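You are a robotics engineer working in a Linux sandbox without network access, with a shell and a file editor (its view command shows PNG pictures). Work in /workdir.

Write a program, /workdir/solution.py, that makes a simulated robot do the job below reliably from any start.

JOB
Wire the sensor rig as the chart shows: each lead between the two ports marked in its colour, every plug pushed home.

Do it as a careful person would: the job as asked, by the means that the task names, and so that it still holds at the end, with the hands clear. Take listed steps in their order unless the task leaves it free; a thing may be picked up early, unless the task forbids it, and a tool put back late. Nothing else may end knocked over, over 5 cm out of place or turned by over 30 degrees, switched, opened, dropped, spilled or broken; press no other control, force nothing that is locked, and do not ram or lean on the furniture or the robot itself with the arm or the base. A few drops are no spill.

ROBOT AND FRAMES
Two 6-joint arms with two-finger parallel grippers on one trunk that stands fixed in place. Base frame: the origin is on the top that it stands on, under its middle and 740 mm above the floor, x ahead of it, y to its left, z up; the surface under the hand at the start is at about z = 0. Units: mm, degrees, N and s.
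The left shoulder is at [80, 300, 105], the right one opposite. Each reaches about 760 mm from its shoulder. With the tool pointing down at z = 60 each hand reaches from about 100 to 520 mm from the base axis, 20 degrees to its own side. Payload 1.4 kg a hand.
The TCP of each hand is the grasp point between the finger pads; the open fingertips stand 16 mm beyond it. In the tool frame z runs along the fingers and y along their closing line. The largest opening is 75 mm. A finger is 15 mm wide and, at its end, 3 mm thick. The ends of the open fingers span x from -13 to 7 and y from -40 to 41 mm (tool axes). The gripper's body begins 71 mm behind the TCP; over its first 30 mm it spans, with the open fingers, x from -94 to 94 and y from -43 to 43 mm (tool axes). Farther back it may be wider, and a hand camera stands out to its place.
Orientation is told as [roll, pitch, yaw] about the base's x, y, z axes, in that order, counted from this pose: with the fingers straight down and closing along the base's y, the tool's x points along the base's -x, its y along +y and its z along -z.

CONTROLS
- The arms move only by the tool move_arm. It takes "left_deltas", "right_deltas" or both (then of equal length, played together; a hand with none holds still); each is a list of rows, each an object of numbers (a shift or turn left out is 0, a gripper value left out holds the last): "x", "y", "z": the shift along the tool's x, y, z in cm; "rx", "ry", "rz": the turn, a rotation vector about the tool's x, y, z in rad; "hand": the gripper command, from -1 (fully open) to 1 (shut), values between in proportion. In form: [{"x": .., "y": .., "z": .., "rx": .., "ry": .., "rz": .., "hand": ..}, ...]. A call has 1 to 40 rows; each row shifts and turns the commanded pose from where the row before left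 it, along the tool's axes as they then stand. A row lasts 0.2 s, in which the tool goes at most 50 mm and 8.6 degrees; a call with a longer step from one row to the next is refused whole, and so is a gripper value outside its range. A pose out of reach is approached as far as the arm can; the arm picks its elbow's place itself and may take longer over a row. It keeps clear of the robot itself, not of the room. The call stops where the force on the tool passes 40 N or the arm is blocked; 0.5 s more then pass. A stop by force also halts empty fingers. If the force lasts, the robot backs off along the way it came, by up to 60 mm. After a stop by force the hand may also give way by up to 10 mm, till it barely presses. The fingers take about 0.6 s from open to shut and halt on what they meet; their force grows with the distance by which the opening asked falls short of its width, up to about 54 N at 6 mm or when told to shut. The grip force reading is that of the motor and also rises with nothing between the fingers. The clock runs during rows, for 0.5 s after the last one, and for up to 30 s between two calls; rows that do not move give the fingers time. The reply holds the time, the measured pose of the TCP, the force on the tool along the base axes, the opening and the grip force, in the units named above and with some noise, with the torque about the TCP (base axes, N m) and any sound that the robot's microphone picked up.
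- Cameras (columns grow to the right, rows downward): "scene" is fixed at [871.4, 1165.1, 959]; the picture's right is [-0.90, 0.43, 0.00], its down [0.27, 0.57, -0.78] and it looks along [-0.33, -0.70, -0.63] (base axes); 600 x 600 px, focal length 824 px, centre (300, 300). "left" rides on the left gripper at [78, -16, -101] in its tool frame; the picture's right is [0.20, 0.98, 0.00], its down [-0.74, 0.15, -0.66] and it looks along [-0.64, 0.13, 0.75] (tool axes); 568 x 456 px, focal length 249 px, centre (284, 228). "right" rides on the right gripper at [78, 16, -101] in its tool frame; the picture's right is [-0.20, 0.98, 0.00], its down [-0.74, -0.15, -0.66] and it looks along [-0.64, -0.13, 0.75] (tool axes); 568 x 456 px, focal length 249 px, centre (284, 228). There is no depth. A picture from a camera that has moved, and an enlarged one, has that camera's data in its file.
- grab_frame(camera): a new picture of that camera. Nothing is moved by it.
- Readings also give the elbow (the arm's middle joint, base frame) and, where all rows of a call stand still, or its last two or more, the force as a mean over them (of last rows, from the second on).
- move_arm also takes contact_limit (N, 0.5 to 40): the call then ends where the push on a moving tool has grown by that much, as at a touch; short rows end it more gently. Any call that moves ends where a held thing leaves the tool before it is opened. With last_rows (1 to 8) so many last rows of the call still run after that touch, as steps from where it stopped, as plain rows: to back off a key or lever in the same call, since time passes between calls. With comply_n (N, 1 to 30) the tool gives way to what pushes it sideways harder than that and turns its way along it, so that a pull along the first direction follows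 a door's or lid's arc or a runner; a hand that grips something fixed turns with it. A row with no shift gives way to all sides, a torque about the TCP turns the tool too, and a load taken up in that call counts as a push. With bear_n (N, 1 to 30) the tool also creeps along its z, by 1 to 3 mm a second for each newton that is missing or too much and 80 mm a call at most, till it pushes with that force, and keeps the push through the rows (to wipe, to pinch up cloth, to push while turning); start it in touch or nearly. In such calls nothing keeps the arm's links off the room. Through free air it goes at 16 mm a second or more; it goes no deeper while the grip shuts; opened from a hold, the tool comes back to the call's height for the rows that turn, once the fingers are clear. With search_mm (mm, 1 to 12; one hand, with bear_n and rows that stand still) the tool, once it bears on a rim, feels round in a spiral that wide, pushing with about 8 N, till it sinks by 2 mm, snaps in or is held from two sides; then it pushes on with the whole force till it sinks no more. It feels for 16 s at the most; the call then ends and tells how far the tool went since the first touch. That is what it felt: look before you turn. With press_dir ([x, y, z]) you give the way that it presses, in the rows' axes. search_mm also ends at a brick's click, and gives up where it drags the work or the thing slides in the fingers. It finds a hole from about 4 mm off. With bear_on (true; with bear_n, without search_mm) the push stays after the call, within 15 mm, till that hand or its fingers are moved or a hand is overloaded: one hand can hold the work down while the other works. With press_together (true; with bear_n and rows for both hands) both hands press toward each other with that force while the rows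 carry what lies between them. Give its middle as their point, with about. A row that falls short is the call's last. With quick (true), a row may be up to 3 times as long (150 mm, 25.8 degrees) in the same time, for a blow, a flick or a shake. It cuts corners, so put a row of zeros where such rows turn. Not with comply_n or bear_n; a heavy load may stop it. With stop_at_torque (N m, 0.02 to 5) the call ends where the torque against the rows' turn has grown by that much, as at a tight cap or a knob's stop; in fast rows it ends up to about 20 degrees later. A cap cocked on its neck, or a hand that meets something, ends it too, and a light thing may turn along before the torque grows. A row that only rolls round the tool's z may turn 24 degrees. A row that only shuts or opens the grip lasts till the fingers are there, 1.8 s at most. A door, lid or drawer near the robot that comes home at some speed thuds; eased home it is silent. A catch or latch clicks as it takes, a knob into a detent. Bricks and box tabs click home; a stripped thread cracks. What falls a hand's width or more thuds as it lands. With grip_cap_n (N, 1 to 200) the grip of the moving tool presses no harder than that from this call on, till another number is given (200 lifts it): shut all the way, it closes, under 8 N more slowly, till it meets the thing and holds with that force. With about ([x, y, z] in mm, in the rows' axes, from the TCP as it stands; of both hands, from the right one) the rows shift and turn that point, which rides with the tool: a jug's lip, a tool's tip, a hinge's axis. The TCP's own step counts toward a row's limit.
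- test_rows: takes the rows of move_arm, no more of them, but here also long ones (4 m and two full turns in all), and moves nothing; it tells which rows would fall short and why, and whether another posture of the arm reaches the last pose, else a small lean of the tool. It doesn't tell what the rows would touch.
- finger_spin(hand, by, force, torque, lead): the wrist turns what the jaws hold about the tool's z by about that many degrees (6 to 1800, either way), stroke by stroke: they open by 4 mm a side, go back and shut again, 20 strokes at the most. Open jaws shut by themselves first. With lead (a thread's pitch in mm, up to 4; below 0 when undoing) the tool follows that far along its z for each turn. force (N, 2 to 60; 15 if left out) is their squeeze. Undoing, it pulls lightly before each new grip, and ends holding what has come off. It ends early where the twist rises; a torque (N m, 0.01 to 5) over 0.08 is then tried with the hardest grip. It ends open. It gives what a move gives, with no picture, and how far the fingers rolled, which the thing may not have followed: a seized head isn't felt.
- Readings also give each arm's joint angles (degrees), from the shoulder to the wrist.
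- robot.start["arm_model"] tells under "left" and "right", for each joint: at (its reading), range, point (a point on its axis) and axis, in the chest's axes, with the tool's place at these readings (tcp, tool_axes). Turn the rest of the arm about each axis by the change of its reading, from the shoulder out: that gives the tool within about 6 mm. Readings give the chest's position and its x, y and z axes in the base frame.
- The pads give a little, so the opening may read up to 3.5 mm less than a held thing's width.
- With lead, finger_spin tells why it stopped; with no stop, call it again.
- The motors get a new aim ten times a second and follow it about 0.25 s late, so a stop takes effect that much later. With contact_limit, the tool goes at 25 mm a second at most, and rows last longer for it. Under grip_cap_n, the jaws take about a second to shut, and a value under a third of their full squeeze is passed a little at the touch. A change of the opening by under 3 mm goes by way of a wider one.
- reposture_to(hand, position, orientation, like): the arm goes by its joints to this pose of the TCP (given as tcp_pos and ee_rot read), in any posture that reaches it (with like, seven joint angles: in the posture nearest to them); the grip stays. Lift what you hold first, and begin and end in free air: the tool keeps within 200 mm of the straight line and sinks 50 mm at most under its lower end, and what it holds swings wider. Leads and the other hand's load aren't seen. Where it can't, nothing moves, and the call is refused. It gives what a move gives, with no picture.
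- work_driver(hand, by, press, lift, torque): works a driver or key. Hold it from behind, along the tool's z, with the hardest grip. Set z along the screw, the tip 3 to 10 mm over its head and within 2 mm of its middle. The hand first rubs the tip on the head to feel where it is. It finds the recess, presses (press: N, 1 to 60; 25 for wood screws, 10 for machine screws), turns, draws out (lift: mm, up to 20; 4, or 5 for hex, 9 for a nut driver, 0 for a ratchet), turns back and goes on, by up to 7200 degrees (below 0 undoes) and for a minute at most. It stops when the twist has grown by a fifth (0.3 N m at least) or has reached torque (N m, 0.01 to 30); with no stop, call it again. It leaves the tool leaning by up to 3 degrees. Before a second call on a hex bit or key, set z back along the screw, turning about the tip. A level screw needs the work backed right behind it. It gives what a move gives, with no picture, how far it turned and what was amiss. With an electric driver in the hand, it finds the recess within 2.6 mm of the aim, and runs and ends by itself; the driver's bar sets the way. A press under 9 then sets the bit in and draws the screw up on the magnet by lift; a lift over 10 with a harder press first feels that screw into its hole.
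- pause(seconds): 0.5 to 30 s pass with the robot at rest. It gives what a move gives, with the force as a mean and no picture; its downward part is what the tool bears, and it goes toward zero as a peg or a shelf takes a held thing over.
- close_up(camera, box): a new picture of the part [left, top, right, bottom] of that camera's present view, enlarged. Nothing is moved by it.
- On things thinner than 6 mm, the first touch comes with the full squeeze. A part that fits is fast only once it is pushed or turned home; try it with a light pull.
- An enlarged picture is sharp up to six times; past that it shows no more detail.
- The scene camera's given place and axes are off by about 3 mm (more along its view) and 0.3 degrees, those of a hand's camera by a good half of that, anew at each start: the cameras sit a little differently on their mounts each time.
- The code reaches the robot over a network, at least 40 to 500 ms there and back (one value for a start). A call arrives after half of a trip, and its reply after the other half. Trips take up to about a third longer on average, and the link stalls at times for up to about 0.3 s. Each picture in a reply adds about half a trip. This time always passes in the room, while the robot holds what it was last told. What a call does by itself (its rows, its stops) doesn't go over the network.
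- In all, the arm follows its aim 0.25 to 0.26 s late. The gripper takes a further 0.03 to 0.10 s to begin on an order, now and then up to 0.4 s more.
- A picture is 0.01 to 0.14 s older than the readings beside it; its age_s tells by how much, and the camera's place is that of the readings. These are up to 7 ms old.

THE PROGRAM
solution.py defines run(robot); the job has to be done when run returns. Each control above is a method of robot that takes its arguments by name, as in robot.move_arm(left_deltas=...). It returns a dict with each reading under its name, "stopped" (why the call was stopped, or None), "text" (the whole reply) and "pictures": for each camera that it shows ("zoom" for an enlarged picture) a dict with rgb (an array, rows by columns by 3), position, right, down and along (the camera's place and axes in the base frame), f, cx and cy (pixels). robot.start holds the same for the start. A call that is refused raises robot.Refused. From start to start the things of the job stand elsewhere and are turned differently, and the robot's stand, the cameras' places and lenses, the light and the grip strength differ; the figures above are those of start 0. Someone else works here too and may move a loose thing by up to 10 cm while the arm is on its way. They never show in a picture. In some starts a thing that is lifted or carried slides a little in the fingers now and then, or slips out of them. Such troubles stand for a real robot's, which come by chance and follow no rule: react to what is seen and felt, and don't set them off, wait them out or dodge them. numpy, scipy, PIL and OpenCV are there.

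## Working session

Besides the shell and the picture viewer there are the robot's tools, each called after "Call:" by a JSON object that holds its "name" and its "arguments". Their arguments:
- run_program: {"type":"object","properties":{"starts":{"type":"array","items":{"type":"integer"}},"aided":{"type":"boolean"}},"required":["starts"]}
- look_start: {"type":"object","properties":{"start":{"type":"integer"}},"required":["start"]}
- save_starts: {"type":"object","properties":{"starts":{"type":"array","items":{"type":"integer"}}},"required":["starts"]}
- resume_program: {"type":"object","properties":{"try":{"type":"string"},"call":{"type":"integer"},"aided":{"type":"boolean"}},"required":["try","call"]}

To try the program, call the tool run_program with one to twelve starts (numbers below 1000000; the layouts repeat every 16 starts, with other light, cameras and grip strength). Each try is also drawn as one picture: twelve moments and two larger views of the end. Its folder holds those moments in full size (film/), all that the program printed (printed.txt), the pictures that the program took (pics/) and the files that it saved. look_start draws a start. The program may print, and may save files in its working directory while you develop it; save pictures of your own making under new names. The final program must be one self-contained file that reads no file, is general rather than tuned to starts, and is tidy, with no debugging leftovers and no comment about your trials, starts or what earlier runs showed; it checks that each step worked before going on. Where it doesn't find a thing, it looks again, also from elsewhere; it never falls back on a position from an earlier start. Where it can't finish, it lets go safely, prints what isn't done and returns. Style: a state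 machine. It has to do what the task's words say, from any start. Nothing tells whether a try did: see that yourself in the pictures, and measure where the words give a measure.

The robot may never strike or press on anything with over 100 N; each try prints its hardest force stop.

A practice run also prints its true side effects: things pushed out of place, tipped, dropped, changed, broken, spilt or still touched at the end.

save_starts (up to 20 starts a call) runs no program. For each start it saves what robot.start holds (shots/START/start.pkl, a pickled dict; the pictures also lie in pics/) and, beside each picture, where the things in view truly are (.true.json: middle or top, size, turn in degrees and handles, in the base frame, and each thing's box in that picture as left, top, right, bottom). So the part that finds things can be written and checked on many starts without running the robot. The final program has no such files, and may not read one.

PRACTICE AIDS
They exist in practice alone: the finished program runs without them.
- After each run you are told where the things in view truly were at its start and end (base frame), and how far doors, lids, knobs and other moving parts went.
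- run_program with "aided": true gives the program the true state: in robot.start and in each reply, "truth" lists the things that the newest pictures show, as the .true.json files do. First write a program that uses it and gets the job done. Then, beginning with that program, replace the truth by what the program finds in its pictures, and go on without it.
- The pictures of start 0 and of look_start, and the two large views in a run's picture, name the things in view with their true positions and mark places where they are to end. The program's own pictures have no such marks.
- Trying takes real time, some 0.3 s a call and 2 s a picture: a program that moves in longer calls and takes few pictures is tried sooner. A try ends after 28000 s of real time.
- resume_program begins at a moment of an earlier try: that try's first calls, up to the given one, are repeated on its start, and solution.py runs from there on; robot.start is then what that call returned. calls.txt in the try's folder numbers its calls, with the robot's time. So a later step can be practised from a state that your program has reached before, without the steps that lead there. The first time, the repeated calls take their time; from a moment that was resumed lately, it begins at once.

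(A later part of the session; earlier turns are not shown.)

```bash
cd /workdir; cat src/3_plug.py src/4_arm.py
```

```text
# ---------------------------------------------------------- plugs in pictures
# A plug's pose has its origin in the body's middle, x toward the tip, y across the width.

Fit = namedtuple("Fit", "pose quality")

# The place between the pads where a plug is taken, in the tool's frame.
PINCH = np.array([-4.0, 0.0, 11.0])


def plug_parts(kind):
    """Points whose convex hulls are the body and the cable's sleeve."""
    def ring(x, radius):
        return heading(np.arange(0, 360, 15.0))[:, [2, 0, 1]] * radius + [x, 0, 0]

    if kind is USB:
        bevel = 1.5
        ball = unit([v for v in product((0, 1, 2), repeat=3) if max(v) == 2]) * bevel
        corner = np.array([BODY, kind.width, kind.thickness]) / 2 - bevel + ball
        body = np.vstack([corner * signs for signs in product((-1, 1), repeat=3)])
    else:
        bevel, radius = 0.6, kind.width / 2
        body = np.vstack([ring(end * (BODY / 2 - inset), radius - bevel + inset)
                          for end in (-1, 1) for inset in (0, bevel)])
    return body, np.vstack([ring(-BODY / 2, 3.5), ring(-BODY / 2 - SLEEVE, 2.5)])


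PARTS = {kind: plug_parts(kind) for kind in (USB, SYNC, POWER, JACK)}


def tip_of(kind):
    return np.array([BODY / 2 + kind.tip, 0.0, 0.0])


def seated(port, spin=0.0):
    """The pose of a plug that is home in its port."""
    return frame(euler("ZY", spin, 90.0), PORTS[port] + UP * BODY / 2)


def outline(view, pose, kind):
    """Points of the plug's model on its outline, and the outward directions in the picture."""
    hulls = []
    for part in PARTS[kind]:
        pixels = view.project(apply(pose, part)).astype(np.float32)
        order = cv2.convexHull(pixels, returnPoints=False)[:, 0]
        hulls.append((part[np.r_[order, order[0]]], pixels[np.r_[order, order[0]]]))
    scale, points, normals = view.scale(pose[:3, 3]), [], []
    for (loop, pixels), (_, other) in zip(hulls, hulls[::-1]):
        sides = np.diff(pixels, axis=0)
        walked = np.r_[0, np.cumsum(np.linalg.norm(sides, axis=1) + 1e-6)]
        marks = np.arange(0, walked[-1], scale)
        side = np.searchsorted(walked, marks, "right") - 1
        share = ((marks - walked[side]) / np.diff(walked)[side])[:, None]
        places = pixels[side] + share * sides[side]
        free = np.array([cv2.pointPolygonTest(other, tuple(map(float, u)), True) < -0.8 * scale
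                         for u in places])
        points.append((loop[side] + share * (loop[side + 1] - loop[side]))[free])
        normals.append(unit(sides[side][:, ::-1] * [1, -1] + 1e-9)[free])
    return np.vstack(points), np.vstack(normals)


def edge_offsets(view, mask, pixels, normals, reach):
    """How far along each normal the paint ends, in pixels; NaN where it doesn't within reach."""
    reach, band = int(np.ceil(reach)), 4
    steps = np.arange(-reach - band, reach + band + 1)
    lines = pixels[:, None] + steps[None, :, None] * normals[:, None]
    total = np.cumsum(at_pixels(mask, lines), 1)
    drop = (2 * total[:, band:-band] - total[:, :-2 * band] - total[:, 2 * band:]) / band
    best = np.argmax(drop - 0.2 * abs(steps[band:-band]) / reach, 1)
    change = np.sum(np.diff(at_pixels(view.rgb, lines), axis=1) ** 2, -1)
    middles = steps[:-1] + 0.5
    offsets = steps[band + best] + 0.5
    for _ in range(2):
        weights = change * np.exp(-0.5 * ((middles - offsets[:, None]) / 1.5) ** 2) + 1e-9
        offsets = weights @ middles / weights.sum(1)
    return np.where(drop[np.arange(len(best)), best] > 0.6, offsets, np.nan)


def fit_plug(views, masks, kind, expected, spread, start=None, reaches=(4.0, 2.5, 1.2, 0.7)):
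    """Fit the plug's outline to the views, with its pose within about `spread` of `expected`."""
    x, quality = np.zeros(6) if start is None else np.array(start, float), 0.0
    for reach in reaches:
        pose, edges, samples = expected @ nudge(x), [], 0
        for view, mask in zip(views, masks):
            if not view.shows(pose[:3, 3]):
                return Fit(pose, 0.0)
            points, normals = outline(view, pose, kind)
            scale, pixels = view.scale(pose[:3, 3]), view.project(apply(pose, points))
            offsets = edge_offsets(view, mask, pixels, normals, max(reach * scale, 2))
            found = np.isfinite(offsets)
            level = np.sum(pixels * normals, 1) + offsets
            edges.append((view, points[found], normals[found], level[found], max(0.12 * reach * scale, 0.7)))
            samples += len(points)

        def misses(y):
            moved = expected @ nudge(y)
            return np.concatenate([(np.sum(view.project(apply(moved, points)) * normals, 1) - level) / noise
                                   for view, points, normals, level, noise in edges] + [1.5 * y / spread])

        if sum(len(edge[1]) for edge in edges) < 12:
            return Fit(pose, 0.0)
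        result = least_squares(misses, x, loss="cauchy", x_scale=[1, 1, 1, 4, 3, 3], max_nfev=8)
        x, quality = result.x, np.sum(abs(result.fun[:-6]) < 2.5) / samples
    return Fit(expected @ nudge(x), quality)


def hull_mask(view, points, grow=0):
    """The pixels that the convex hull of these points covers."""
    mask = np.zeros(view.rgb.shape[:2], np.uint8)
    ahead = points[view.local(points)[:, 2] > 20]
    if len(ahead) > 2:
        hull = cv2.convexHull(np.clip(view.project(ahead), -2e4, 2e4).astype(np.int32))
        cv2.fillConvexPoly(mask, hull, 1)
        if grow >= 1:
            cv2.polylines(mask, [hull], True, 1, 2 * int(grow))
    return mask


def coverage(view, mask, pose, kind):
    """The share of the plug's body, at this pose, that shows the paint."""
    body = hull_mask(view, apply(pose, PARTS[kind][0]))
    return mask[body > 0].mean() if body.any() else 0.0


def support(points):
    """The height of the table or the rig under these points."""
    heights = np.zeros(np.shape(points)[:-1])
    for low, high in BLOCKS:
        over = np.all((points[..., :2] > low[:2]) & (points[..., :2] < high[:2]), -1)
        heights = np.maximum(heights, over * high[2])
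    return heights


def resting_place(view, pixel, lift):
    """Where a thing seen at this pixel is, if its middle is `lift` above what it lies on."""
    on_top = view.on_level(pixel, TOP + lift)
    if support(on_top) == TOP:
        return on_top
    return view.on_level(pixel, min(support(view.on_level(pixel, lift)), PLATE[1, 2]) + lift)


def thick_spots(view, mask, kind):
    """Places where the paint is as thick as a plug's body, the most plug-like first."""
    mask = cv2.morphologyEx(mask, cv2.MORPH_CLOSE, np.ones((2, 2), np.uint8))
    depth = cv2.GaussianBlur(cv2.distanceTransform(mask, cv2.DIST_L2, 5), (0, 0), 1.0)
    spots = []
    for pixel, radius in peaks(depth, 1.4, 3):
        place = resting_place(view, pixel, kind.thickness / 2)
        radius = (radius + 0.2) / view.scale(place)
        if 2.9 < radius < 1.1 * kind.width and all(np.linalg.norm(place - p) > 22 for _, p in spots):
            spots.append((abs(np.log(radius / (0.45 * kind.width))), place))
    return [place for _, place in sorted(spots, key=lambda spot: spot[0])]


def lying_poses(view, mask, kind, near):
    """The best poses for a plug that lies flat near this place, one for each way round."""
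    image, grid = view.flat(frame(p=near), (48, 48), 1.0, mask.astype(np.float32))
    x, y = np.meshgrid(*[np.arange(-30.0, 31.0)] * 2)
    ranked = []
    for facing in np.arange(0, 360, 10.0):
        along, across = np.moveaxis(np.stack([x, y], -1) @ euler("Z", facing)[:2, :2], -1, 0)
        outside = np.maximum(abs(along) - BODY / 2, abs(across) - kind.width / 2)
        sleeve = (abs(along + BODY / 2 + SLEEVE / 2) <= SLEEVE / 2 + 2) & (abs(across) < 3.5)
        pattern = np.where(sleeve | (outside < 0), 1.0, -0.7 * ((outside > 1.5) & (outside < 8)))
        scores = cv2.matchTemplate(image, pattern.astype(np.float32), cv2.TM_CCORR)
        _, score, _, (column, row) = cv2.minMaxLoc(scores)
        ranked.append((score, facing, grid[row + 30, column + 30]))
    ranked.sort(key=lambda entry: -entry[0])
    reverse = next(entry for entry in ranked if abs(wrap(entry[1] - ranked[0][1])) > 120)
    return [frame(euler("Z", facing), place) for _, facing, place in (ranked[0], reverse)]


def fit_loose_plug(view, mask, kind, near):
    """The pose of a loose plug near this place: lying flat, or else rolled or leaning."""
    def best(fits):
        return max(fits, key=lambda fit: fit.quality)

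    flat = lying_poses(view, mask, kind, near)
    spread = np.array([30, 30, 2.0, 8 if kind is USB else 0.1, 4, 30])
    fit = best(fit_plug([view], [mask], kind, pose, spread) for pose in flat)
    if fit.quality < 0.75:
        spread = np.array([30, 30, 15, 60 if kind is USB else 0.1, 40, 30])
        leans = [(0, 40), (0, -40)] + [(60, 0), (-60, 0)] * (kind is USB)
        other = best(fit_plug([view], [mask], kind, pose, spread, [0, 0, 0, roll, pitch, 0])
                     for pose in flat for roll, pitch in leans)
        if other.quality > fit.quality + 0.1:
            return other
    return fit


def fit_held_plug(view, mask, kind, tool, opening, expected, angles):
    """The plug's pose in the tool's frame, tried at these angles from the expected one."""
    near_finger = corners(np.array([(-13, -opening / 2 - 4, -50), (8, -opening / 2, 16)]))
    hidden = hull_mask(view, apply(tool, near_finger), 1.5 * view.scale(tool[:3, 3]))
    mask, fits = np.where(hidden, 0.5, mask), []
    spread = np.array([8.0, 1.5, 4.0, 2.0 if kind is USB else 0.1, 25.0, 1.5])
    if abs(expected[1, 1]) < 0.7:
        spread = spread[[0, 2, 1, 3, 5, 4]]
    for angle in angles:
        turned = tool @ placed(euler("Y", angle), PINCH, PINCH) @ expected
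        slides = [turned @ frame(p=(slide, 0, 0)) for slide in (0, -3, 3, -6, 6, -10, 10)]
        pose = max(slides, key=lambda T: round(coverage(view, mask, T, kind), 2))
        fits.append(fit_plug([view], [mask], kind, pose, spread))
    best = max(fits, key=lambda fit: fit.quality)
    return Fit(invert(tool) @ best.pose, best.quality)


# -------------------------------------------------------------------- the arm

class Chain:
    """One arm's kinematics in the base frame, as its motors read it."""

    def __init__(self, model, chest):
        joints = [i for i, (low, high) in enumerate(model["range"]) if high > low]
        self.low, self.high = np.array(model["range"])[joints].T
        self.axes = unit(np.array(model["axis"])[joints])
        self.points = np.array(model["point"])[joints] + chest
        self.home = frame(Rotation.from_matrix(np.array(model["tool_axes"]).T).as_matrix(),
                          np.add(model["tcp"], chest))
        self.home, self.axes, self.points = self.unfold(-np.array(model["at"])[joints])
        self.wrist = np.array([self.points[5, 0], self.points[0, 1], self.points[5, 2]])

    def unfold(self, q):
        """The tool's pose, and each joint's axis and a point on it."""
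        q = np.asarray(q, float)
        T, axes, points = frame(p=np.zeros(q.shape[:-1] + (3,))), [], []
        for i, (axis, point) in enumerate(zip(self.axes, self.points)):
            axes.append(T[..., :3, :3] @ axis)
            points.append(T[..., :3, :3] @ point + T[..., :3, 3])
            R = Rotation.from_rotvec(q[..., i, None] * axis, degrees=True).as_matrix()
            T = T @ placed(R, point, point)
        return T @ self.home, np.stack(axes, -2), np.stack(points, -2)

    def forward(self, q):
        return self.unfold(q)[0]

    def inverse(self, T):
        """Joint angles for the pose; a pose that is too far gives a straight elbow."""
        moved = T @ invert(self.home)
        wrist = moved[..., :3, :3] @ self.wrist + moved[..., :3, 3] - self.points[0]
        swing = -azimuth(wrist)
        M = euler("Z", swing) @ moved[..., :3, :3]
        pitch = np.arctan2(-M[..., 0, 1], -M[..., 2, 1])
        shoulder, upper, fore, hand = np.diff([*self.points[:4], self.wrist], axis=0) @ [1j, 0, 1]
        span = wrist[..., 2] + 1j * np.hypot(wrist[..., 0], wrist[..., 1]) - shoulder - hand * np.exp(1j * pitch)
        cosine = (abs(span) ** 2 - abs(upper) ** 2 - abs(fore) ** 2) / (2 * abs(upper * fore))
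        elbow = np.arccos(np.clip(cosine, -1, 1)) - np.angle(fore / upper)
        lift = np.angle(span / (upper + fore * np.exp(1j * elbow)))
        rest = [lift, elbow, pitch - lift - elbow, np.arccos(np.clip(M[..., 1, 1], -1, 1)),
                np.arctan2(-M[..., 1, 0], M[..., 1, 2])]
        return wrap(np.stack([swing, *np.degrees(rest)], -1))

    def slack(self, q):
        """How far the joints are from their limits and the elbow from being straight."""
        low = np.maximum(self.low, [-180, -180, STRAIGHT_ELBOW, -180, -180, -180])
        return np.minimum(q - low, self.high - q).min(-1)

    def within(self, q, margin=0.5):
        return np.clip(q, self.low + margin, self.high - margin)


STRAIGHT_ELBOW = 24.0
JOINT_STIFFNESS = np.array([80.0, 80.0, 80.0, 10.0, 10.0, 10.0])
ROW_STEP, ROW_TURN, MAX_ROWS = 45.0, 8.2, 40
FULL_OPENING = 75.0
LENS = np.array([78.0, -16.0, -101.0])
# How far the calibration may stray: the stand's pose, the joints' zeros, the camera's mount.
CALIBRATION_SPREAD = np.array([30, 30, 8, 1.2, 1.2, 10] + [1.2] * 5 + [2.0] + [1.5] * 3 + [0.25] * 3)


class Arm:
    """An arm that is moved in the rig's frame, as far as it has been calibrated to it."""

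    def __init__(self, robot, side, sounds):
        self.robot, self.side, self.sounds = robot, side, sounds
        self.chain = Chain(robot.start["arm_model"][side], np.array(robot.start["chest position"]))
        self.note(robot.start)
        self.aim, self.goal, self.sag = self.read, self.q, np.zeros(6)
        self.mount = frame((invert(self.read) @ camera_pose(robot.start["pictures"][side]))[:3, :3], LENS)
        self.anchor(np.eye(4))

    # calibration

    def anchor(self, stand):
        """Start a calibration from this guess of the base frame's pose."""
        self.stand, self.errors, self.sightings = stand, np.zeros(len(CALIBRATION_SPREAD)), []

    def base(self, errors=None):
        return nudge((self.errors if errors is None else errors)[:6]) @ self.stand

    def tool(self, q=None, errors=None):
        errors = self.errors if errors is None else errors
        return self.base(errors) @ self.chain.forward((self.q if q is None else q) + errors[6:12])

    def lens(self, errors=None):
        """The hand camera's pose in the tool's frame."""
        return self.mount @ nudge((self.errors if errors is None else errors)[12:])

    def learn(self, view, pixels):
        """Refit the calibration with ports that the hand camera sees from here."""
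        self.sightings += [(self.q, PORTS[port], (pixel - view.centre) / view.focal)
                           for port, pixel in pixels.items()]
        q, ports, bearings = (np.array(column) for column in zip(*self.sightings))

        def misses(errors):
            cameras = self.tool(q, errors) @ self.lens(errors)
            local = np.einsum("nij,ni->nj", cameras[:, :3, :3], ports - cameras[:, :3, 3])
            return np.r_[(local[:, :2] - bearings * local[:, 2:]).ravel(), errors / CALIBRATION_SPREAD]

        self.errors = least_squares(misses, self.errors, loss="soft_l1", f_scale=1.5, ftol=1e-4).x

    def joints(self, T):
        return self.chain.inverse(invert(self.base()) @ T) - self.errors[6:12]

    def foot(self):
        return apply(self.base(), self.chain.points[0]) * [1, 1, 0]

    # motion

    def note(self, reply):
        rpy = reply[self.side + "_ee_rot"]
        self.read = frame(euler("xyz", *rpy) @ np.diag([-1.0, 1.0, -1.0]), reply[self.side + "_tcp_pos"])
        self.q = self.chain.inverse(self.read)
        self.opening = reply[self.side + "_opening"]

    def play(self, rows, **options):
        """Play rows; False if the arm was stopped or fell short."""
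        for first in range(0, len(rows), MAX_ROWS):
            reply = self.robot.move_arm(**{self.side + "_deltas": rows[first:first + MAX_ROWS]}, **options)
            self.note(reply)
            self.sounds.append(str(reply.get("heard", "")))
            if reply["stopped"] or any("out of reach" in key for key in reply):
                self.aim, self.goal = self.read, self.q
                return False
        return True

    def rows_through(self, commands, step):
        rows, last = [], self.aim
        for pose in self.chain.forward(self.chain.within(np.array(commands))):
            distance, angle = separation(last, pose)
            count = int(max(distance / step, angle / ROW_TURN)) + 1
            for part in between(last, pose, np.arange(1, count + 1) / count):
                change = invert(last) @ part
                values = np.r_[change[:3, 3] / 10, turn_vector(change[:3, :3])]
                rows.append(dict(zip(("x", "y", "z", "rx", "ry", "rz"), values.tolist())))
                last = part
        return rows, last

    def follow(self, path, step=ROW_STEP, rest=0, lean=0.0, opening=None):
        """Go through these joint angles, with the commands beyond them by `lean`."""
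        rows, self.aim = self.rows_through(np.array(path) + self.sag + lean, step)
        self.goal = path[-1]
        if opening is not None:
            rows[0]["hand"] = self.hand_value(opening)
        return self.play(rows + [{"x": 0.0}] * rest)

    def leaning(self, q, force, point):
        """What the soft joints' commands must add for a tool's point to press with this force."""
        T, axes, points = self.chain.unfold(q)
        levers = np.cross(axes, apply(T, point) - points) / 1000
        return np.degrees(levers @ (self.base()[:3, :3].T @ force) / JOINT_STIFFNESS)

    def straight(self, start, T, step=ROW_STEP):
        distance, angle = separation(self.tool(start), T)
        count = int(max(distance / (0.95 * step), angle / (0.95 * ROW_TURN))) + 1
        poses = between(self.tool(start), T, np.arange(1, count + 1) / count)
        return list(self.chain.within(self.joints(poses)))

    def line(self, T, step=ROW_STEP, **options):
        return self.follow(self.straight(self.goal, T, step), step, **options)

    def swing(self, start, end, height):
        """A way by the joints that keeps the tool above `height`."""
        fine = self.chain.forward(start + np.linspace(0, 1, 21)[:, None] * (end - start))
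        distances, angles = np.array([separation(a, b) for a, b in zip(fine, fine[1:])]).T
        work = np.r_[0, np.cumsum(np.maximum(distances / ROW_STEP, angles / ROW_TURN) + 1e-6)]
        count = int(work[-1] / 0.92) + 1
        shares = np.interp(np.arange(1, count + 1) / count * work[-1], work, np.linspace(0, 1, 21))
        poses = self.tool(start + shares[:, None] * (end - start))
        floor = min(height, self.tool(start)[2, 3], self.tool(end)[2, 3])
        poses[:, 2, 3] = np.maximum(poses[:, 2, 3], floor)
        return list(self.chain.within(self.joints(poses)))

    def raised(self, T, height):
        """Joint angles for the pose lifted to `height`, drawn in where that is out of reach."""
        inward = unit((self.foot() - T[:3, 3]) * [1, 1, 0])
        q = self.joints(shifted(T, max(height - T[2, 3], 0) * UP + np.arange(0, 200, 10)[:, None] * inward))
        return self.chain.within(q[np.argmax(q[:, 2] > STRAIGHT_ELBOW + 6)], 2.0)

    def travel(self, T, height, **options):
        """Go up to `height`, across, and down to the pose."""
        up, over = self.raised(self.tool(self.goal), height), self.raised(T, height)
        path = self.straight(self.goal, self.tool(up)) + self.swing(up, over, height) + self.straight(over, T)
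        return self.follow(path, **options)

    def settle(self, tolerance, tries=3):
        """Work off what the soft joints lack of their goal."""
        for _ in range(tries):
            distance, angle = separation(self.tool(), self.tool(self.goal))
            if distance < tolerance and angle < 2.0:
                break
            self.sag = np.clip(self.sag + 0.7 * (self.goal - self.q), -3.0, 3.0)
            self.follow([self.goal])

    @staticmethod
    def hand_value(opening):
        return float(np.clip(1 - 2 * opening / FULL_OPENING, -1, 1))

    def grip(self, opening, cap=None):
        options = {} if cap is None else {"grip_cap_n": cap}
        return self.play([{"hand": self.hand_value(opening)}], **options)


class Eyes:
    """The scene camera and the working hand's camera."""

    def __init__(self, robot, arm):
        self.robot, self.arm = robot, arm
        self.first = {name: robot.start["pictures"][name] for name in ("scene", arm.side)}
        self.gains = {name: white_balance(picture["rgb"]) for name, picture in self.first.items()}
        self.scene_pose = None

    def view_of(self, camera, picture):
        if camera == "scene":
            pose = self.arm.base() @ camera_pose(picture) if self.scene_pose is None else self.scene_pose
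        else:
            self.arm.q = self.arm.chain.inverse(camera_pose(picture) @ invert(self.arm.mount))
            pose = self.arm.tool() @ self.arm.lens()
        rgb = cv2.transform(np.asarray(picture["rgb"]), np.diag(self.gains[camera]))
        return View(rgb, pose, picture["f"], (picture["cx"] - 0.5, picture["cy"] - 0.5))

    def field(self, camera):
        """What the camera covers from where it is now, without taking a picture."""
        picture = self.first[camera]
        if camera == "scene":
            return self.view_of(camera, picture)
        return View(picture["rgb"], self.arm.tool() @ self.arm.lens(), picture["f"],
                    (picture["cx"] - 0.5, picture["cy"] - 0.5))

    def look(self, camera):
        return self.view_of(camera, self.robot.grab_frame(camera=camera)["pictures"][camera])

    def look_at(self, camera, point, radius):
        """An enlarged view of what lies within `radius` of the point."""
        field = self.field(camera)
        share = np.clip(2 * radius * field.scale(point) / field.size.min(), 1 / 6, 1)
        size = np.round(share * field.size)
        corner = np.clip(np.round(field.project(point) - size / 2), 0, field.size - size)
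        reply = self.robot.close_up(camera=camera, box=[*corner.tolist(), *(corner + size).tolist()])
        return self.view_of(camera, reply["pictures"]["zoom"])
```

```bash
cd /workdir; cat src/5_plan.py dev/dbg.py
```

```text
# ------------------------------------------------------------------- planning

Grasp = namedtuple("Grasp", "pose above opening cost usable")
Turning = namedtuple("Turning", "site poses point push")

CABLE_REACH = 310.0
FINGERTIP = np.array([(-13.0, 0.0, 16.0), (7.0, 0.0, 16.0)])
# Side walls of the rig that a plug can be turned against: (x, y, azimuth into the wall).
WALLS = [(-155, -80, 0), (155, -80, 180), (-155, -66, 0), (155, -66, 180),
         (-150, 72, 0), (150, 72, 180), (-100, -33, -90), (0, -33, -90), (108, -33, -90)]


def hand_spheres(opening):
    """The hand, its camera and the wrist as spheres (x, y, z, radius) in the tool's frame."""
    finger = np.array([(-11.5, 14.5, 1.5), (-3, 14.5, 1.5), (5.5, 14.5, 1.5), (4.5, 6, 3), (-5, 6, 3),
                       (-19, 6, 3), (3, -5, 5), (-13, -5, 5), (-31, -4, 4), (1, -20, 8), (-22, -20, 8),
                       (-50, -19, 6), (-2, -42, 12), (-36, -42, 12), (-69, -36, 8), (-88, -52, 10)])
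    spheres = [(x, side * (opening / 2 + r), z, r) for side in (-1, 1) for x, z, r in finger]
    spheres += [(x, y, -78, 22) for x in (-72, -44, -16) for y in (-22, 22)]
    return np.array(spheres + [(*LENS, 21), (40, -10, -112, 10), (-44, 0, -120, 35), (-44, 0, -166, 62)])


class Room:
    """What stands round the arm, and the plans that keep clear of it."""

    def __init__(self, arm):
        self.arm = arm
        self.chart = None
        self.standing = {}

    def columns(self):
        """Upright things as (foot, radius, height): the robot's own parts, and plugs in ports."""
        foot = self.arm.foot()
        post = apply(self.arm.base(), [0, 0, 0])
        own = [(foot, 62.0, 150.0), (post, 48.0, 60.0), (post, 35.0, 500.0), (2 * post - foot, 80.0, 300.0)]
        return own + [(PORTS[port], PORT_KINDS[port].width / 2, TOP + BODY + SLEEVE + 4)
                      for port in self.standing]

    def distance(self, points):
        distances = [points[..., 2]] + [box_distance(points, block) for block in BLOCKS]
        for foot, radius, height in self.columns():
            aside, over = np.linalg.norm((points - foot)[..., :2], axis=-1) - radius, points[..., 2] - height
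            distances.append(np.where(over > 0, np.hypot(np.maximum(aside, 0), over), aside))
        if self.chart is None:
            distances.append(190.0 - points[..., 1])
        else:
            sheet = np.array([[*-CHART_HALF, -120], [*CHART_HALF, 4]])
            distances.append(box_distance(apply(invert(self.chart), points), sheet))
        return np.min(distances, 0)

    def clearance(self, T, opening):
        """The gap between the hand, at each of these poses, and everything else."""
        spheres = hand_spheres(opening)
        centres = np.einsum("...ij,mj->...mi", T[..., :3, :3], spheres[:, :3]) + T[..., None, :3, 3]
        return (self.distance(centres) - spheres[:, 3]).min(-1)

    def slack(self, T):
        return self.arm.chain.slack(self.arm.joints(T))

    def effort(self, T):
        """About how many seconds the way to each pose takes."""
        change = abs(self.arm.joints(T) - self.arm.goal) * [1.6, 1.6, 1.4, 1, 1, 1]
        return np.linalg.norm(change, axis=-1) / 45

    def inward(self, place):
        return azimuth(self.arm.foot() - place)

    def viewpoint(self, target, distance=230.0, slew=0.0, tilt=None, lowest=125.0):
        """A pose from which the hand camera sees the target, clear of the fingers."""
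        slews, tilts, distances = np.array(list(product(
            range(-90, 91, 15), range(-70, 31, 5), range(150, 460, 20))), float).T
        R = tool_axes(self.inward(target) + slews, tilts)
        sight = R @ unit([-0.32, 0.065, 1.0])
        poses = frame(R, target - distances[:, None] * sight - R @ LENS)
        slant = np.degrees(np.arccos(-sight[:, 2])) / 4 if tilt is None else abs(tilts - tilt)
        costs = slant + abs(distances - distance) / 8 + abs(slews - slew) / 3
        usable = np.nonzero((self.slack(poses) > 3) & (poses[:, 2, 3] > lowest))[0]
        usable = usable[np.argsort(costs[usable])][:400]
        clear = usable[self.clearance(poses[usable], FULL_OPENING) > 15]
        return poses[clear[0]] if len(clear) else None

    def grasp(self, plug, kind, refused=()):
        """The best way to take a lying plug; it is `usable` if the plug can be turned from it."""
        flips, skews, tilts, rolls, slides = np.array(list(product(
            (0, 180), (0, 12, -12, 24, -24, 36, -36), range(-45, 26, 5),
            (0, 10, -10, 20, -20, 32, -32), (-2, -7, 4))), float).T
        axis = plug[:3, 0]
        level = euler("ZY", azimuth(axis), -np.degrees(np.arcsin(axis[2])))
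        width, roll = kind.width, 0.0
        if kind is USB:
            roll = np.degrees(np.arctan2(plug[:3, 1] @ level[:, 2], plug[:3, 1] @ level[:, 1]))
            on_edge = abs(wrap(2 * roll)) > 100
            width, roll = kind.thickness if on_edge else kind.width, wrap(2 * (roll + 90 * on_edge)) / 2
        R = level @ euler("X", rolls) @ tool_axes(flips + skews, tilts)
        poses = placed(R, PINCH, plug[:3, 3] + slides[:, None] * axis)
        underside = (kind.thickness + kind.width - width) / 2
        depth = (level[:, 2] @ R) @ (FINGERTIP - PINCH).T
        sink = np.maximum(depth.min(1) + underside + 0.5, -6) * np.cos(np.radians(rolls)) ** 2
        poses = shifted(poses, -sink[:, None] * level[:, 2])
        lift = unit(UP - R[:, :, 1] * R[:, 2:, 1])
        usable = (flips == 0) & (tilts >= 0) & (abs(rolls - roll) < 15)
        costs = (0.3 * abs(tilts - 15) + 0.9 * abs(skews) + 0.8 * abs(rolls - roll) + abs(slides + 2)
                 + 30 * ~usable + 10 * (flips > 0))
        for pose in refused:
            costs += 40 * (np.sum(R * pose[:3, :3], (1, 2)) > 2.9)
        reachable = np.nonzero(self.slack(poses) > 2.5)[0]
        best = None
        for chunk in np.array_split(reachable[np.argsort(costs[reachable])], len(reachable) // 200 + 1):
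            if not len(chunk) or best is not None and best.cost < costs[chunk[0]]:
                break
            for gap in (8.0, 4.5):
                room = np.min([self.clearance(shifted(poses[chunk], up * lift[chunk]), width + 2 * gap)
                               for up in (7, 20, 38)], 0)
                total = costs[chunk] + 2 * (8 - gap) + 5 * np.maximum(5 - room, 0) + 1000 * (room < 0.5)
                i = chunk[np.argmin(total)]
                if total.min() < (1000 if best is None else best.cost):
                    best = Grasp(poses[i], shifted(poses[i], 38 * lift[i]), width + 2 * gap,
                                 total.min(), bool(usable[i]))
        return best

    def turning(self, held, kind, tether, refused):
        """The way along which a wall turns the held plug until it points along the fingers."""
        axis = held[:3, 0]
        pivot = held[:3, 3] + axis * np.clip((PINCH - held[:3, 3]) @ axis, -13, 13)
        tip = apply(held, tip_of(kind))
        lever, angle = np.linalg.norm(tip - pivot), plug_angle(held)
        first_tilt = np.clip(45 - angle, -38, -5)
        shares = np.linspace(0, 1, 7)
        leans = (angle + first_tilt) * (1 - shares) + 11 * shares
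        tilts = first_tilt + (-3 - first_tilt) * shares ** 2
        leans = np.minimum(leans, angle + tilts)
        rise = lever * np.cos(np.radians(leans))
        low = 29 - (rise[-1] - rise[0])
        here, best = self.arm.tool()[:3, 3], (1000, None)
        for (site, (x, y, into)), skew in product(enumerate(WALLS), (0, 12, -12, 24, -24)):
            back = lever * np.sin(np.radians(leans)) + 2.0
            places = np.array([x, y, low]) - back[:, None] * heading(into + skew) + rise[:, None] * UP
            poses = placed(tool_axes(into + skew, tilts), pivot, places)
            room = self.clearance(poses, self.arm.opening).min()
            cost = (np.linalg.norm(places[0] - here) / 12 + 0.4 * abs(skew) + 3 * max(7 - room, 0)
                    + 25 * refused.count(site) + 30 * (into == -90) + 6 * (y > 0))
            if tether is not None:
                cost += max(np.linalg.norm(places[0] - tether) - CABLE_REACH + 40, 0)
            if room > 0 and self.slack(poses).min() > 2 and cost < best[0]:
                best = cost, Turning(site, poses, tip, heading(float(into)))
        return best[1]

    def seatings(self, held, kind, port):
        """Poses of the tool that put the held plug home in the port, the best first."""
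        spins = np.arange(0, 360, 180.0 if kind is USB else 15.0)
        poses = np.array([seated(port, spin) for spin in spins]) @ invert(held)
        room = self.clearance(shifted(poses, 4 * UP), self.arm.opening + 10)
        slack = np.minimum(self.slack(poses), self.slack(shifted(poses, (kind.tip + 15) * UP)))
        slews = wrap(azimuth(poses[:, :3, 0]) - self.inward(PORTS[port]))
        costs = abs(slews) / 15 + 2 * np.maximum(12 - room, 0) + np.maximum(12 - slack, 0)
        return [poses[i] for i in np.argsort(costs) if slack[i] > 1 and room[i] > -2]

    def lay_down(self, held, kind, tether, refused):
        """A pose that lays the held plug on free table, where it can be taken well."""
        here = self.arm.tool() @ held
        xs, ys, slews = np.array(list(product(range(-380, 381, 20), range(-260, 121, 20),
                                              range(-60, 61, 20))), float).T
        places = np.stack([xs, ys, np.full_like(xs, kind.thickness / 2 + 3)], -1)
        facings = self.inward(places) + slews
        angle = plug_angle(held)
        R = tool_axes(facings + 180 * (angle < 0), np.clip(np.sign(angle) * 90 - angle, -45, 25))
        poses = placed(R, held[:3, 3], places)
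        poses = shifted(poses, np.maximum(2 - (poses[:, 2:3, :3] @ FINGERTIP.T).min(-1) - poses[:, 2:3, 3], 0) * UP)
        retakes = [placed(tool_axes(facings + slip, 8.0), PINCH, places) for slip in (-25, 25)]
        ways = places - here[:3, 3]
        costs = (np.linalg.norm(ways, axis=1) / 10 + abs(wrap(facings - azimuth(here[:3, 0]))) / 5
                 + abs(wrap(facings - azimuth(ways))) / 10 + abs(slews) / 10)
        for place in refused:
            costs += 30 * (np.linalg.norm(places - place, axis=1) < 50)
        if tether is not None:
            costs += np.maximum(np.linalg.norm(places - tether, axis=1) - CABLE_REACH + 40, 0)
        good = (self.slack(poses) > 3) & (self.slack(retakes[0]) > 4) & (self.slack(retakes[1]) > 4)
        good &= (box_distance(places, PLATE) > 45) & (self.distance(places + 60 * UP) > 55)
        for i in np.nonzero(good)[0][np.argsort(costs[good])][:200]:
            if min(self.clearance(shifted(T[i], 12 * UP), 30.0) for T in (poses, *retakes)) > 6:
                return poses[i]
        return None


def plug_angle(held):
    """How far a held plug points from the fingers' direction toward the camera's side."""
    return float(np.degrees(np.arctan2(held[0, 0], held[2, 0])))



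# ======================= development wrapper (never part of the final file)
import pickle, os, time, traceback, json
np.set_printoptions(precision=1, suppress=True, linewidth=200)
CFG = json.load(open('/workdir/dev/cfg.json'))
class Proxy:
    def __init__(s, robot, n=0):
        s._r, s.n, s.t, s.truth, s.Refused = robot, n, 0, None, robot.Refused
        s.start = robot.start
    def __getattr__(s, name):
        def f(**kw):
            s.n += 1
            r = getattr(s._r, name)(**kw); s.t = r.get('time_s', s.t)
            if r.get('truth'): s.truth = r['truth']
            if r.get('heard'): log('  heard', r['heard'])
            if r.get('stopped'): log('  STOPPED', r['stopped'])
            for k in r:
                if 'out of reach' in k: log('  SHORT', k, r[k])
            return r
        return f
LOG = open('log.txt', 'w'); PX = None; JOB = None; NV = [0]; MOVES = []
def log(*a):
    LOG.write(f'[{PX.n:4d} {PX.t:6.1f}] ' + ' '.join(f'{x:.2f}' if isinstance(x, float) else str(x) for x in a) + '\n'); LOG.flush()
def pp(T): return f'{T[:3,3]} az {azimuth(T[:3,0]):.0f} el {np.degrees(np.arcsin(T[2,0])):.0f} roll {np.degrees(np.arcsin(T[2,1])):.0f}'
def wrapf(owner, name, after):
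    f = owner[name] if isinstance(owner, dict) else getattr(owner, name)
    def g(*a, **k):
        t = time.process_time(); r = f(*a, **k); after(r, time.process_time() - t, *a, **k); return r
    if isinstance(owner, dict): owner[name] = g
    else: setattr(owner, name, g)
def save_view(v, dt, eyes, cam, *a):
    v.n = PX.n; os.makedirs('v', exist_ok=True); A = eyes.arm
    pickle.dump(dict(png=cv2.imencode('.png', v.rgb, [cv2.IMWRITE_PNG_COMPRESSION, 1])[1], pose=v.pose, focal=v.focal, centre=v.centre, cam=cam, tool=A.tool(), q=A.q, opening=A.opening,
                     colour=JOB.colour, port=JOB.port, held=JOB.held, standing=dict(JOB.room.standing), chart=JOB.room.chart, base=A.base()), open(f'v/{PX.n:04d}.pkl', 'wb'))
wrapf(Eyes, 'look', save_view); wrapf(Eyes, 'look_at', save_view)
G = globals()
wrapf(G, 'fit_loose_plug', lambda r, dt, v, m, k, near: log(f'  loose v{v.n} q {r.quality:.2f}', pp(r.pose), f'({dt:.1f}s)'))
wrapf(G, 'fit_held_plug', lambda r, dt, v, m, k, *a: log(f'  held v{v.n} q {r.quality:.2f} phi {plug_angle(r.pose):.1f} c', r.pose[:3, 3], 'tip', apply(r.pose, tip_of(k)), 'o', JOB.arm.opening, f'({dt:.1f}s)'))
wrapf(G, 'thick_spots', lambda r, dt, v, m, k: log(f'  spots v{v.n}', [p[:2].round().astype(int).tolist() for p in r][:8]))
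wrapf(G, 'find_ports', lambda r, dt, v, reach: log(f'  ports {len(r)} reach {reach} miss', np.round(max([np.linalg.norm(v.on_level(u, TOP) - PORTS[p]) for p, u in r.items()] or [0]), 1), f'({dt:.1f}s)'))
wrapf(G, 'read_chart', lambda r, dt, v, g: log('  chart', r and (r[0], pp(r[1]))))
wrapf(G, 'port_sightings', lambda r, dt, v, p, reach: JOB.held is not None and log('  port', [(np.round(a - PORTS[p], 1)[:2].tolist(), round(b, 2)) for a, b in r]))
wrapf(Arm, 'learn', lambda r, dt, a, v, px: log('  learn', a.errors.round(2).tolist(), f'({dt:.1f}s)'))
wrapf(Room, 'grasp', lambda r, dt, *a: log('  grasp', r and (pp(r.pose), r.opening, round(r.cost), r.usable).__repr__(), f'({dt:.1f}s)'))
wrapf(Room, 'turning', lambda r, dt, *a: log('  turning', r and (WALLS[r.site], pp(r.poses[0])).__repr__(), f'({dt:.1f}s)'))
wrapf(Room, 'lay_down', lambda r, dt, *a: log('  laydown', None if r is None else pp(r), f'({dt:.1f}s)'))
def after_follow(r, dt, A, path, step=ROW_STEP, rest=0, lean=0.0, opening=None):
    T, W = A.tool(), A.tool(path[-1]); MOVES.append((PX.n, np.array(path), A.sag.copy(), np.array(lean), A.q.copy(), r, rest))
    extra = '' if JOB.held is None else f"tip {apply(T @ JOB.held, tip_of(JOB.kind))}"
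    log('    move', pp(W), 'err', T[:3, 3] - W[:3, 3], f'{separation(T, W)[1]:.1f}deg', 'LEAN' if np.any(lean) else '', 'o', A.opening, extra)
wrapf(Arm, 'follow', after_follow)
wrapf(Arm, 'grip', lambda r, dt, A, o, cap=None: log('    grip', o, cap, '->', A.opening))
def snapshot(job, name):
    d = lambda o, skip: {k: v for k, v in o.__dict__.items() if k not in skip}
    os.makedirs('st', exist_ok=True)
    pickle.dump(dict(state=name, job=d(job, ('robot', 'arm', 'eyes', 'room', 'sounds')), arm=d(job.arm, ('robot', 'sounds', 'chain')), eyes=d(job.eyes, ('robot', 'arm', 'first')), room=d(job.room, ('arm',))), open(f'st/{PX.n:04d}.pkl', 'wb'))
def run(robot):
    global PX, JOB
    cv2.setNumThreads(1)
    PX = Proxy(robot); res = None
    if 'arm_model' not in robot.start or CFG.get('resume'):
        res = CFG['resume']; PX.start = pickle.load(open(f'/workdir/{res[0]}/start.pkl', 'rb')); PX.n = res[1]
    pickle.dump(dict(PX.start), open('start.pkl', 'wb'))
    JOB = job = Job(PX); state = job.prepare
    if res:
        S = pickle.load(open(f'/workdir/{res[0]}/st/{res[1]:04d}.pkl', 'rb'))
        for k, o in dict(job=job, arm=job.arm, eyes=job.eyes, room=job.room).items(): o.__dict__.update(S[k])
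        state = getattr(job, CFG.get('state') or S['state'])
    if CFG.get('order'): ORDER[:] = CFG['order']
    t0 = time.time(); seq = []; n0 = len(job.room.standing); tt = None
    try:
        while state is not None:
            name = state.__name__; snapshot(job, name); tt = PX.t if tt is None or tt == 0 else tt
            log('STATE', name, job.colour, job.port); seq.append(name if name != 'choose' else '|')
            if name == 'choose' and CFG.get('film', True) and job.room.standing:
                v = job.eyes.look_at('scene', np.array([0, -30., 0]), 300); cv2.imwrite(f'film_{PX.n:04d}.jpg', v.rgb[..., ::-1])
            if name == CFG.get('stop') or len(job.room.standing) - n0 >= CFG.get('plugs', 99) and name == 'choose' and job.open_ports() or PX.t - tt > CFG.get('time', 1e9): break
            state = state()
    except Exception:
        log(traceback.format_exc()); print(traceback.format_exc()[-700:])
    pickle.dump(MOVES, open('moves.pkl', 'wb'))
    print(f'plugs {len(job.room.standing)} setbacks {job.setbacks} sim {PX.t:.0f}s real {time.time() - t0:.0f}s cpu {time.process_time():.0f}s')
```

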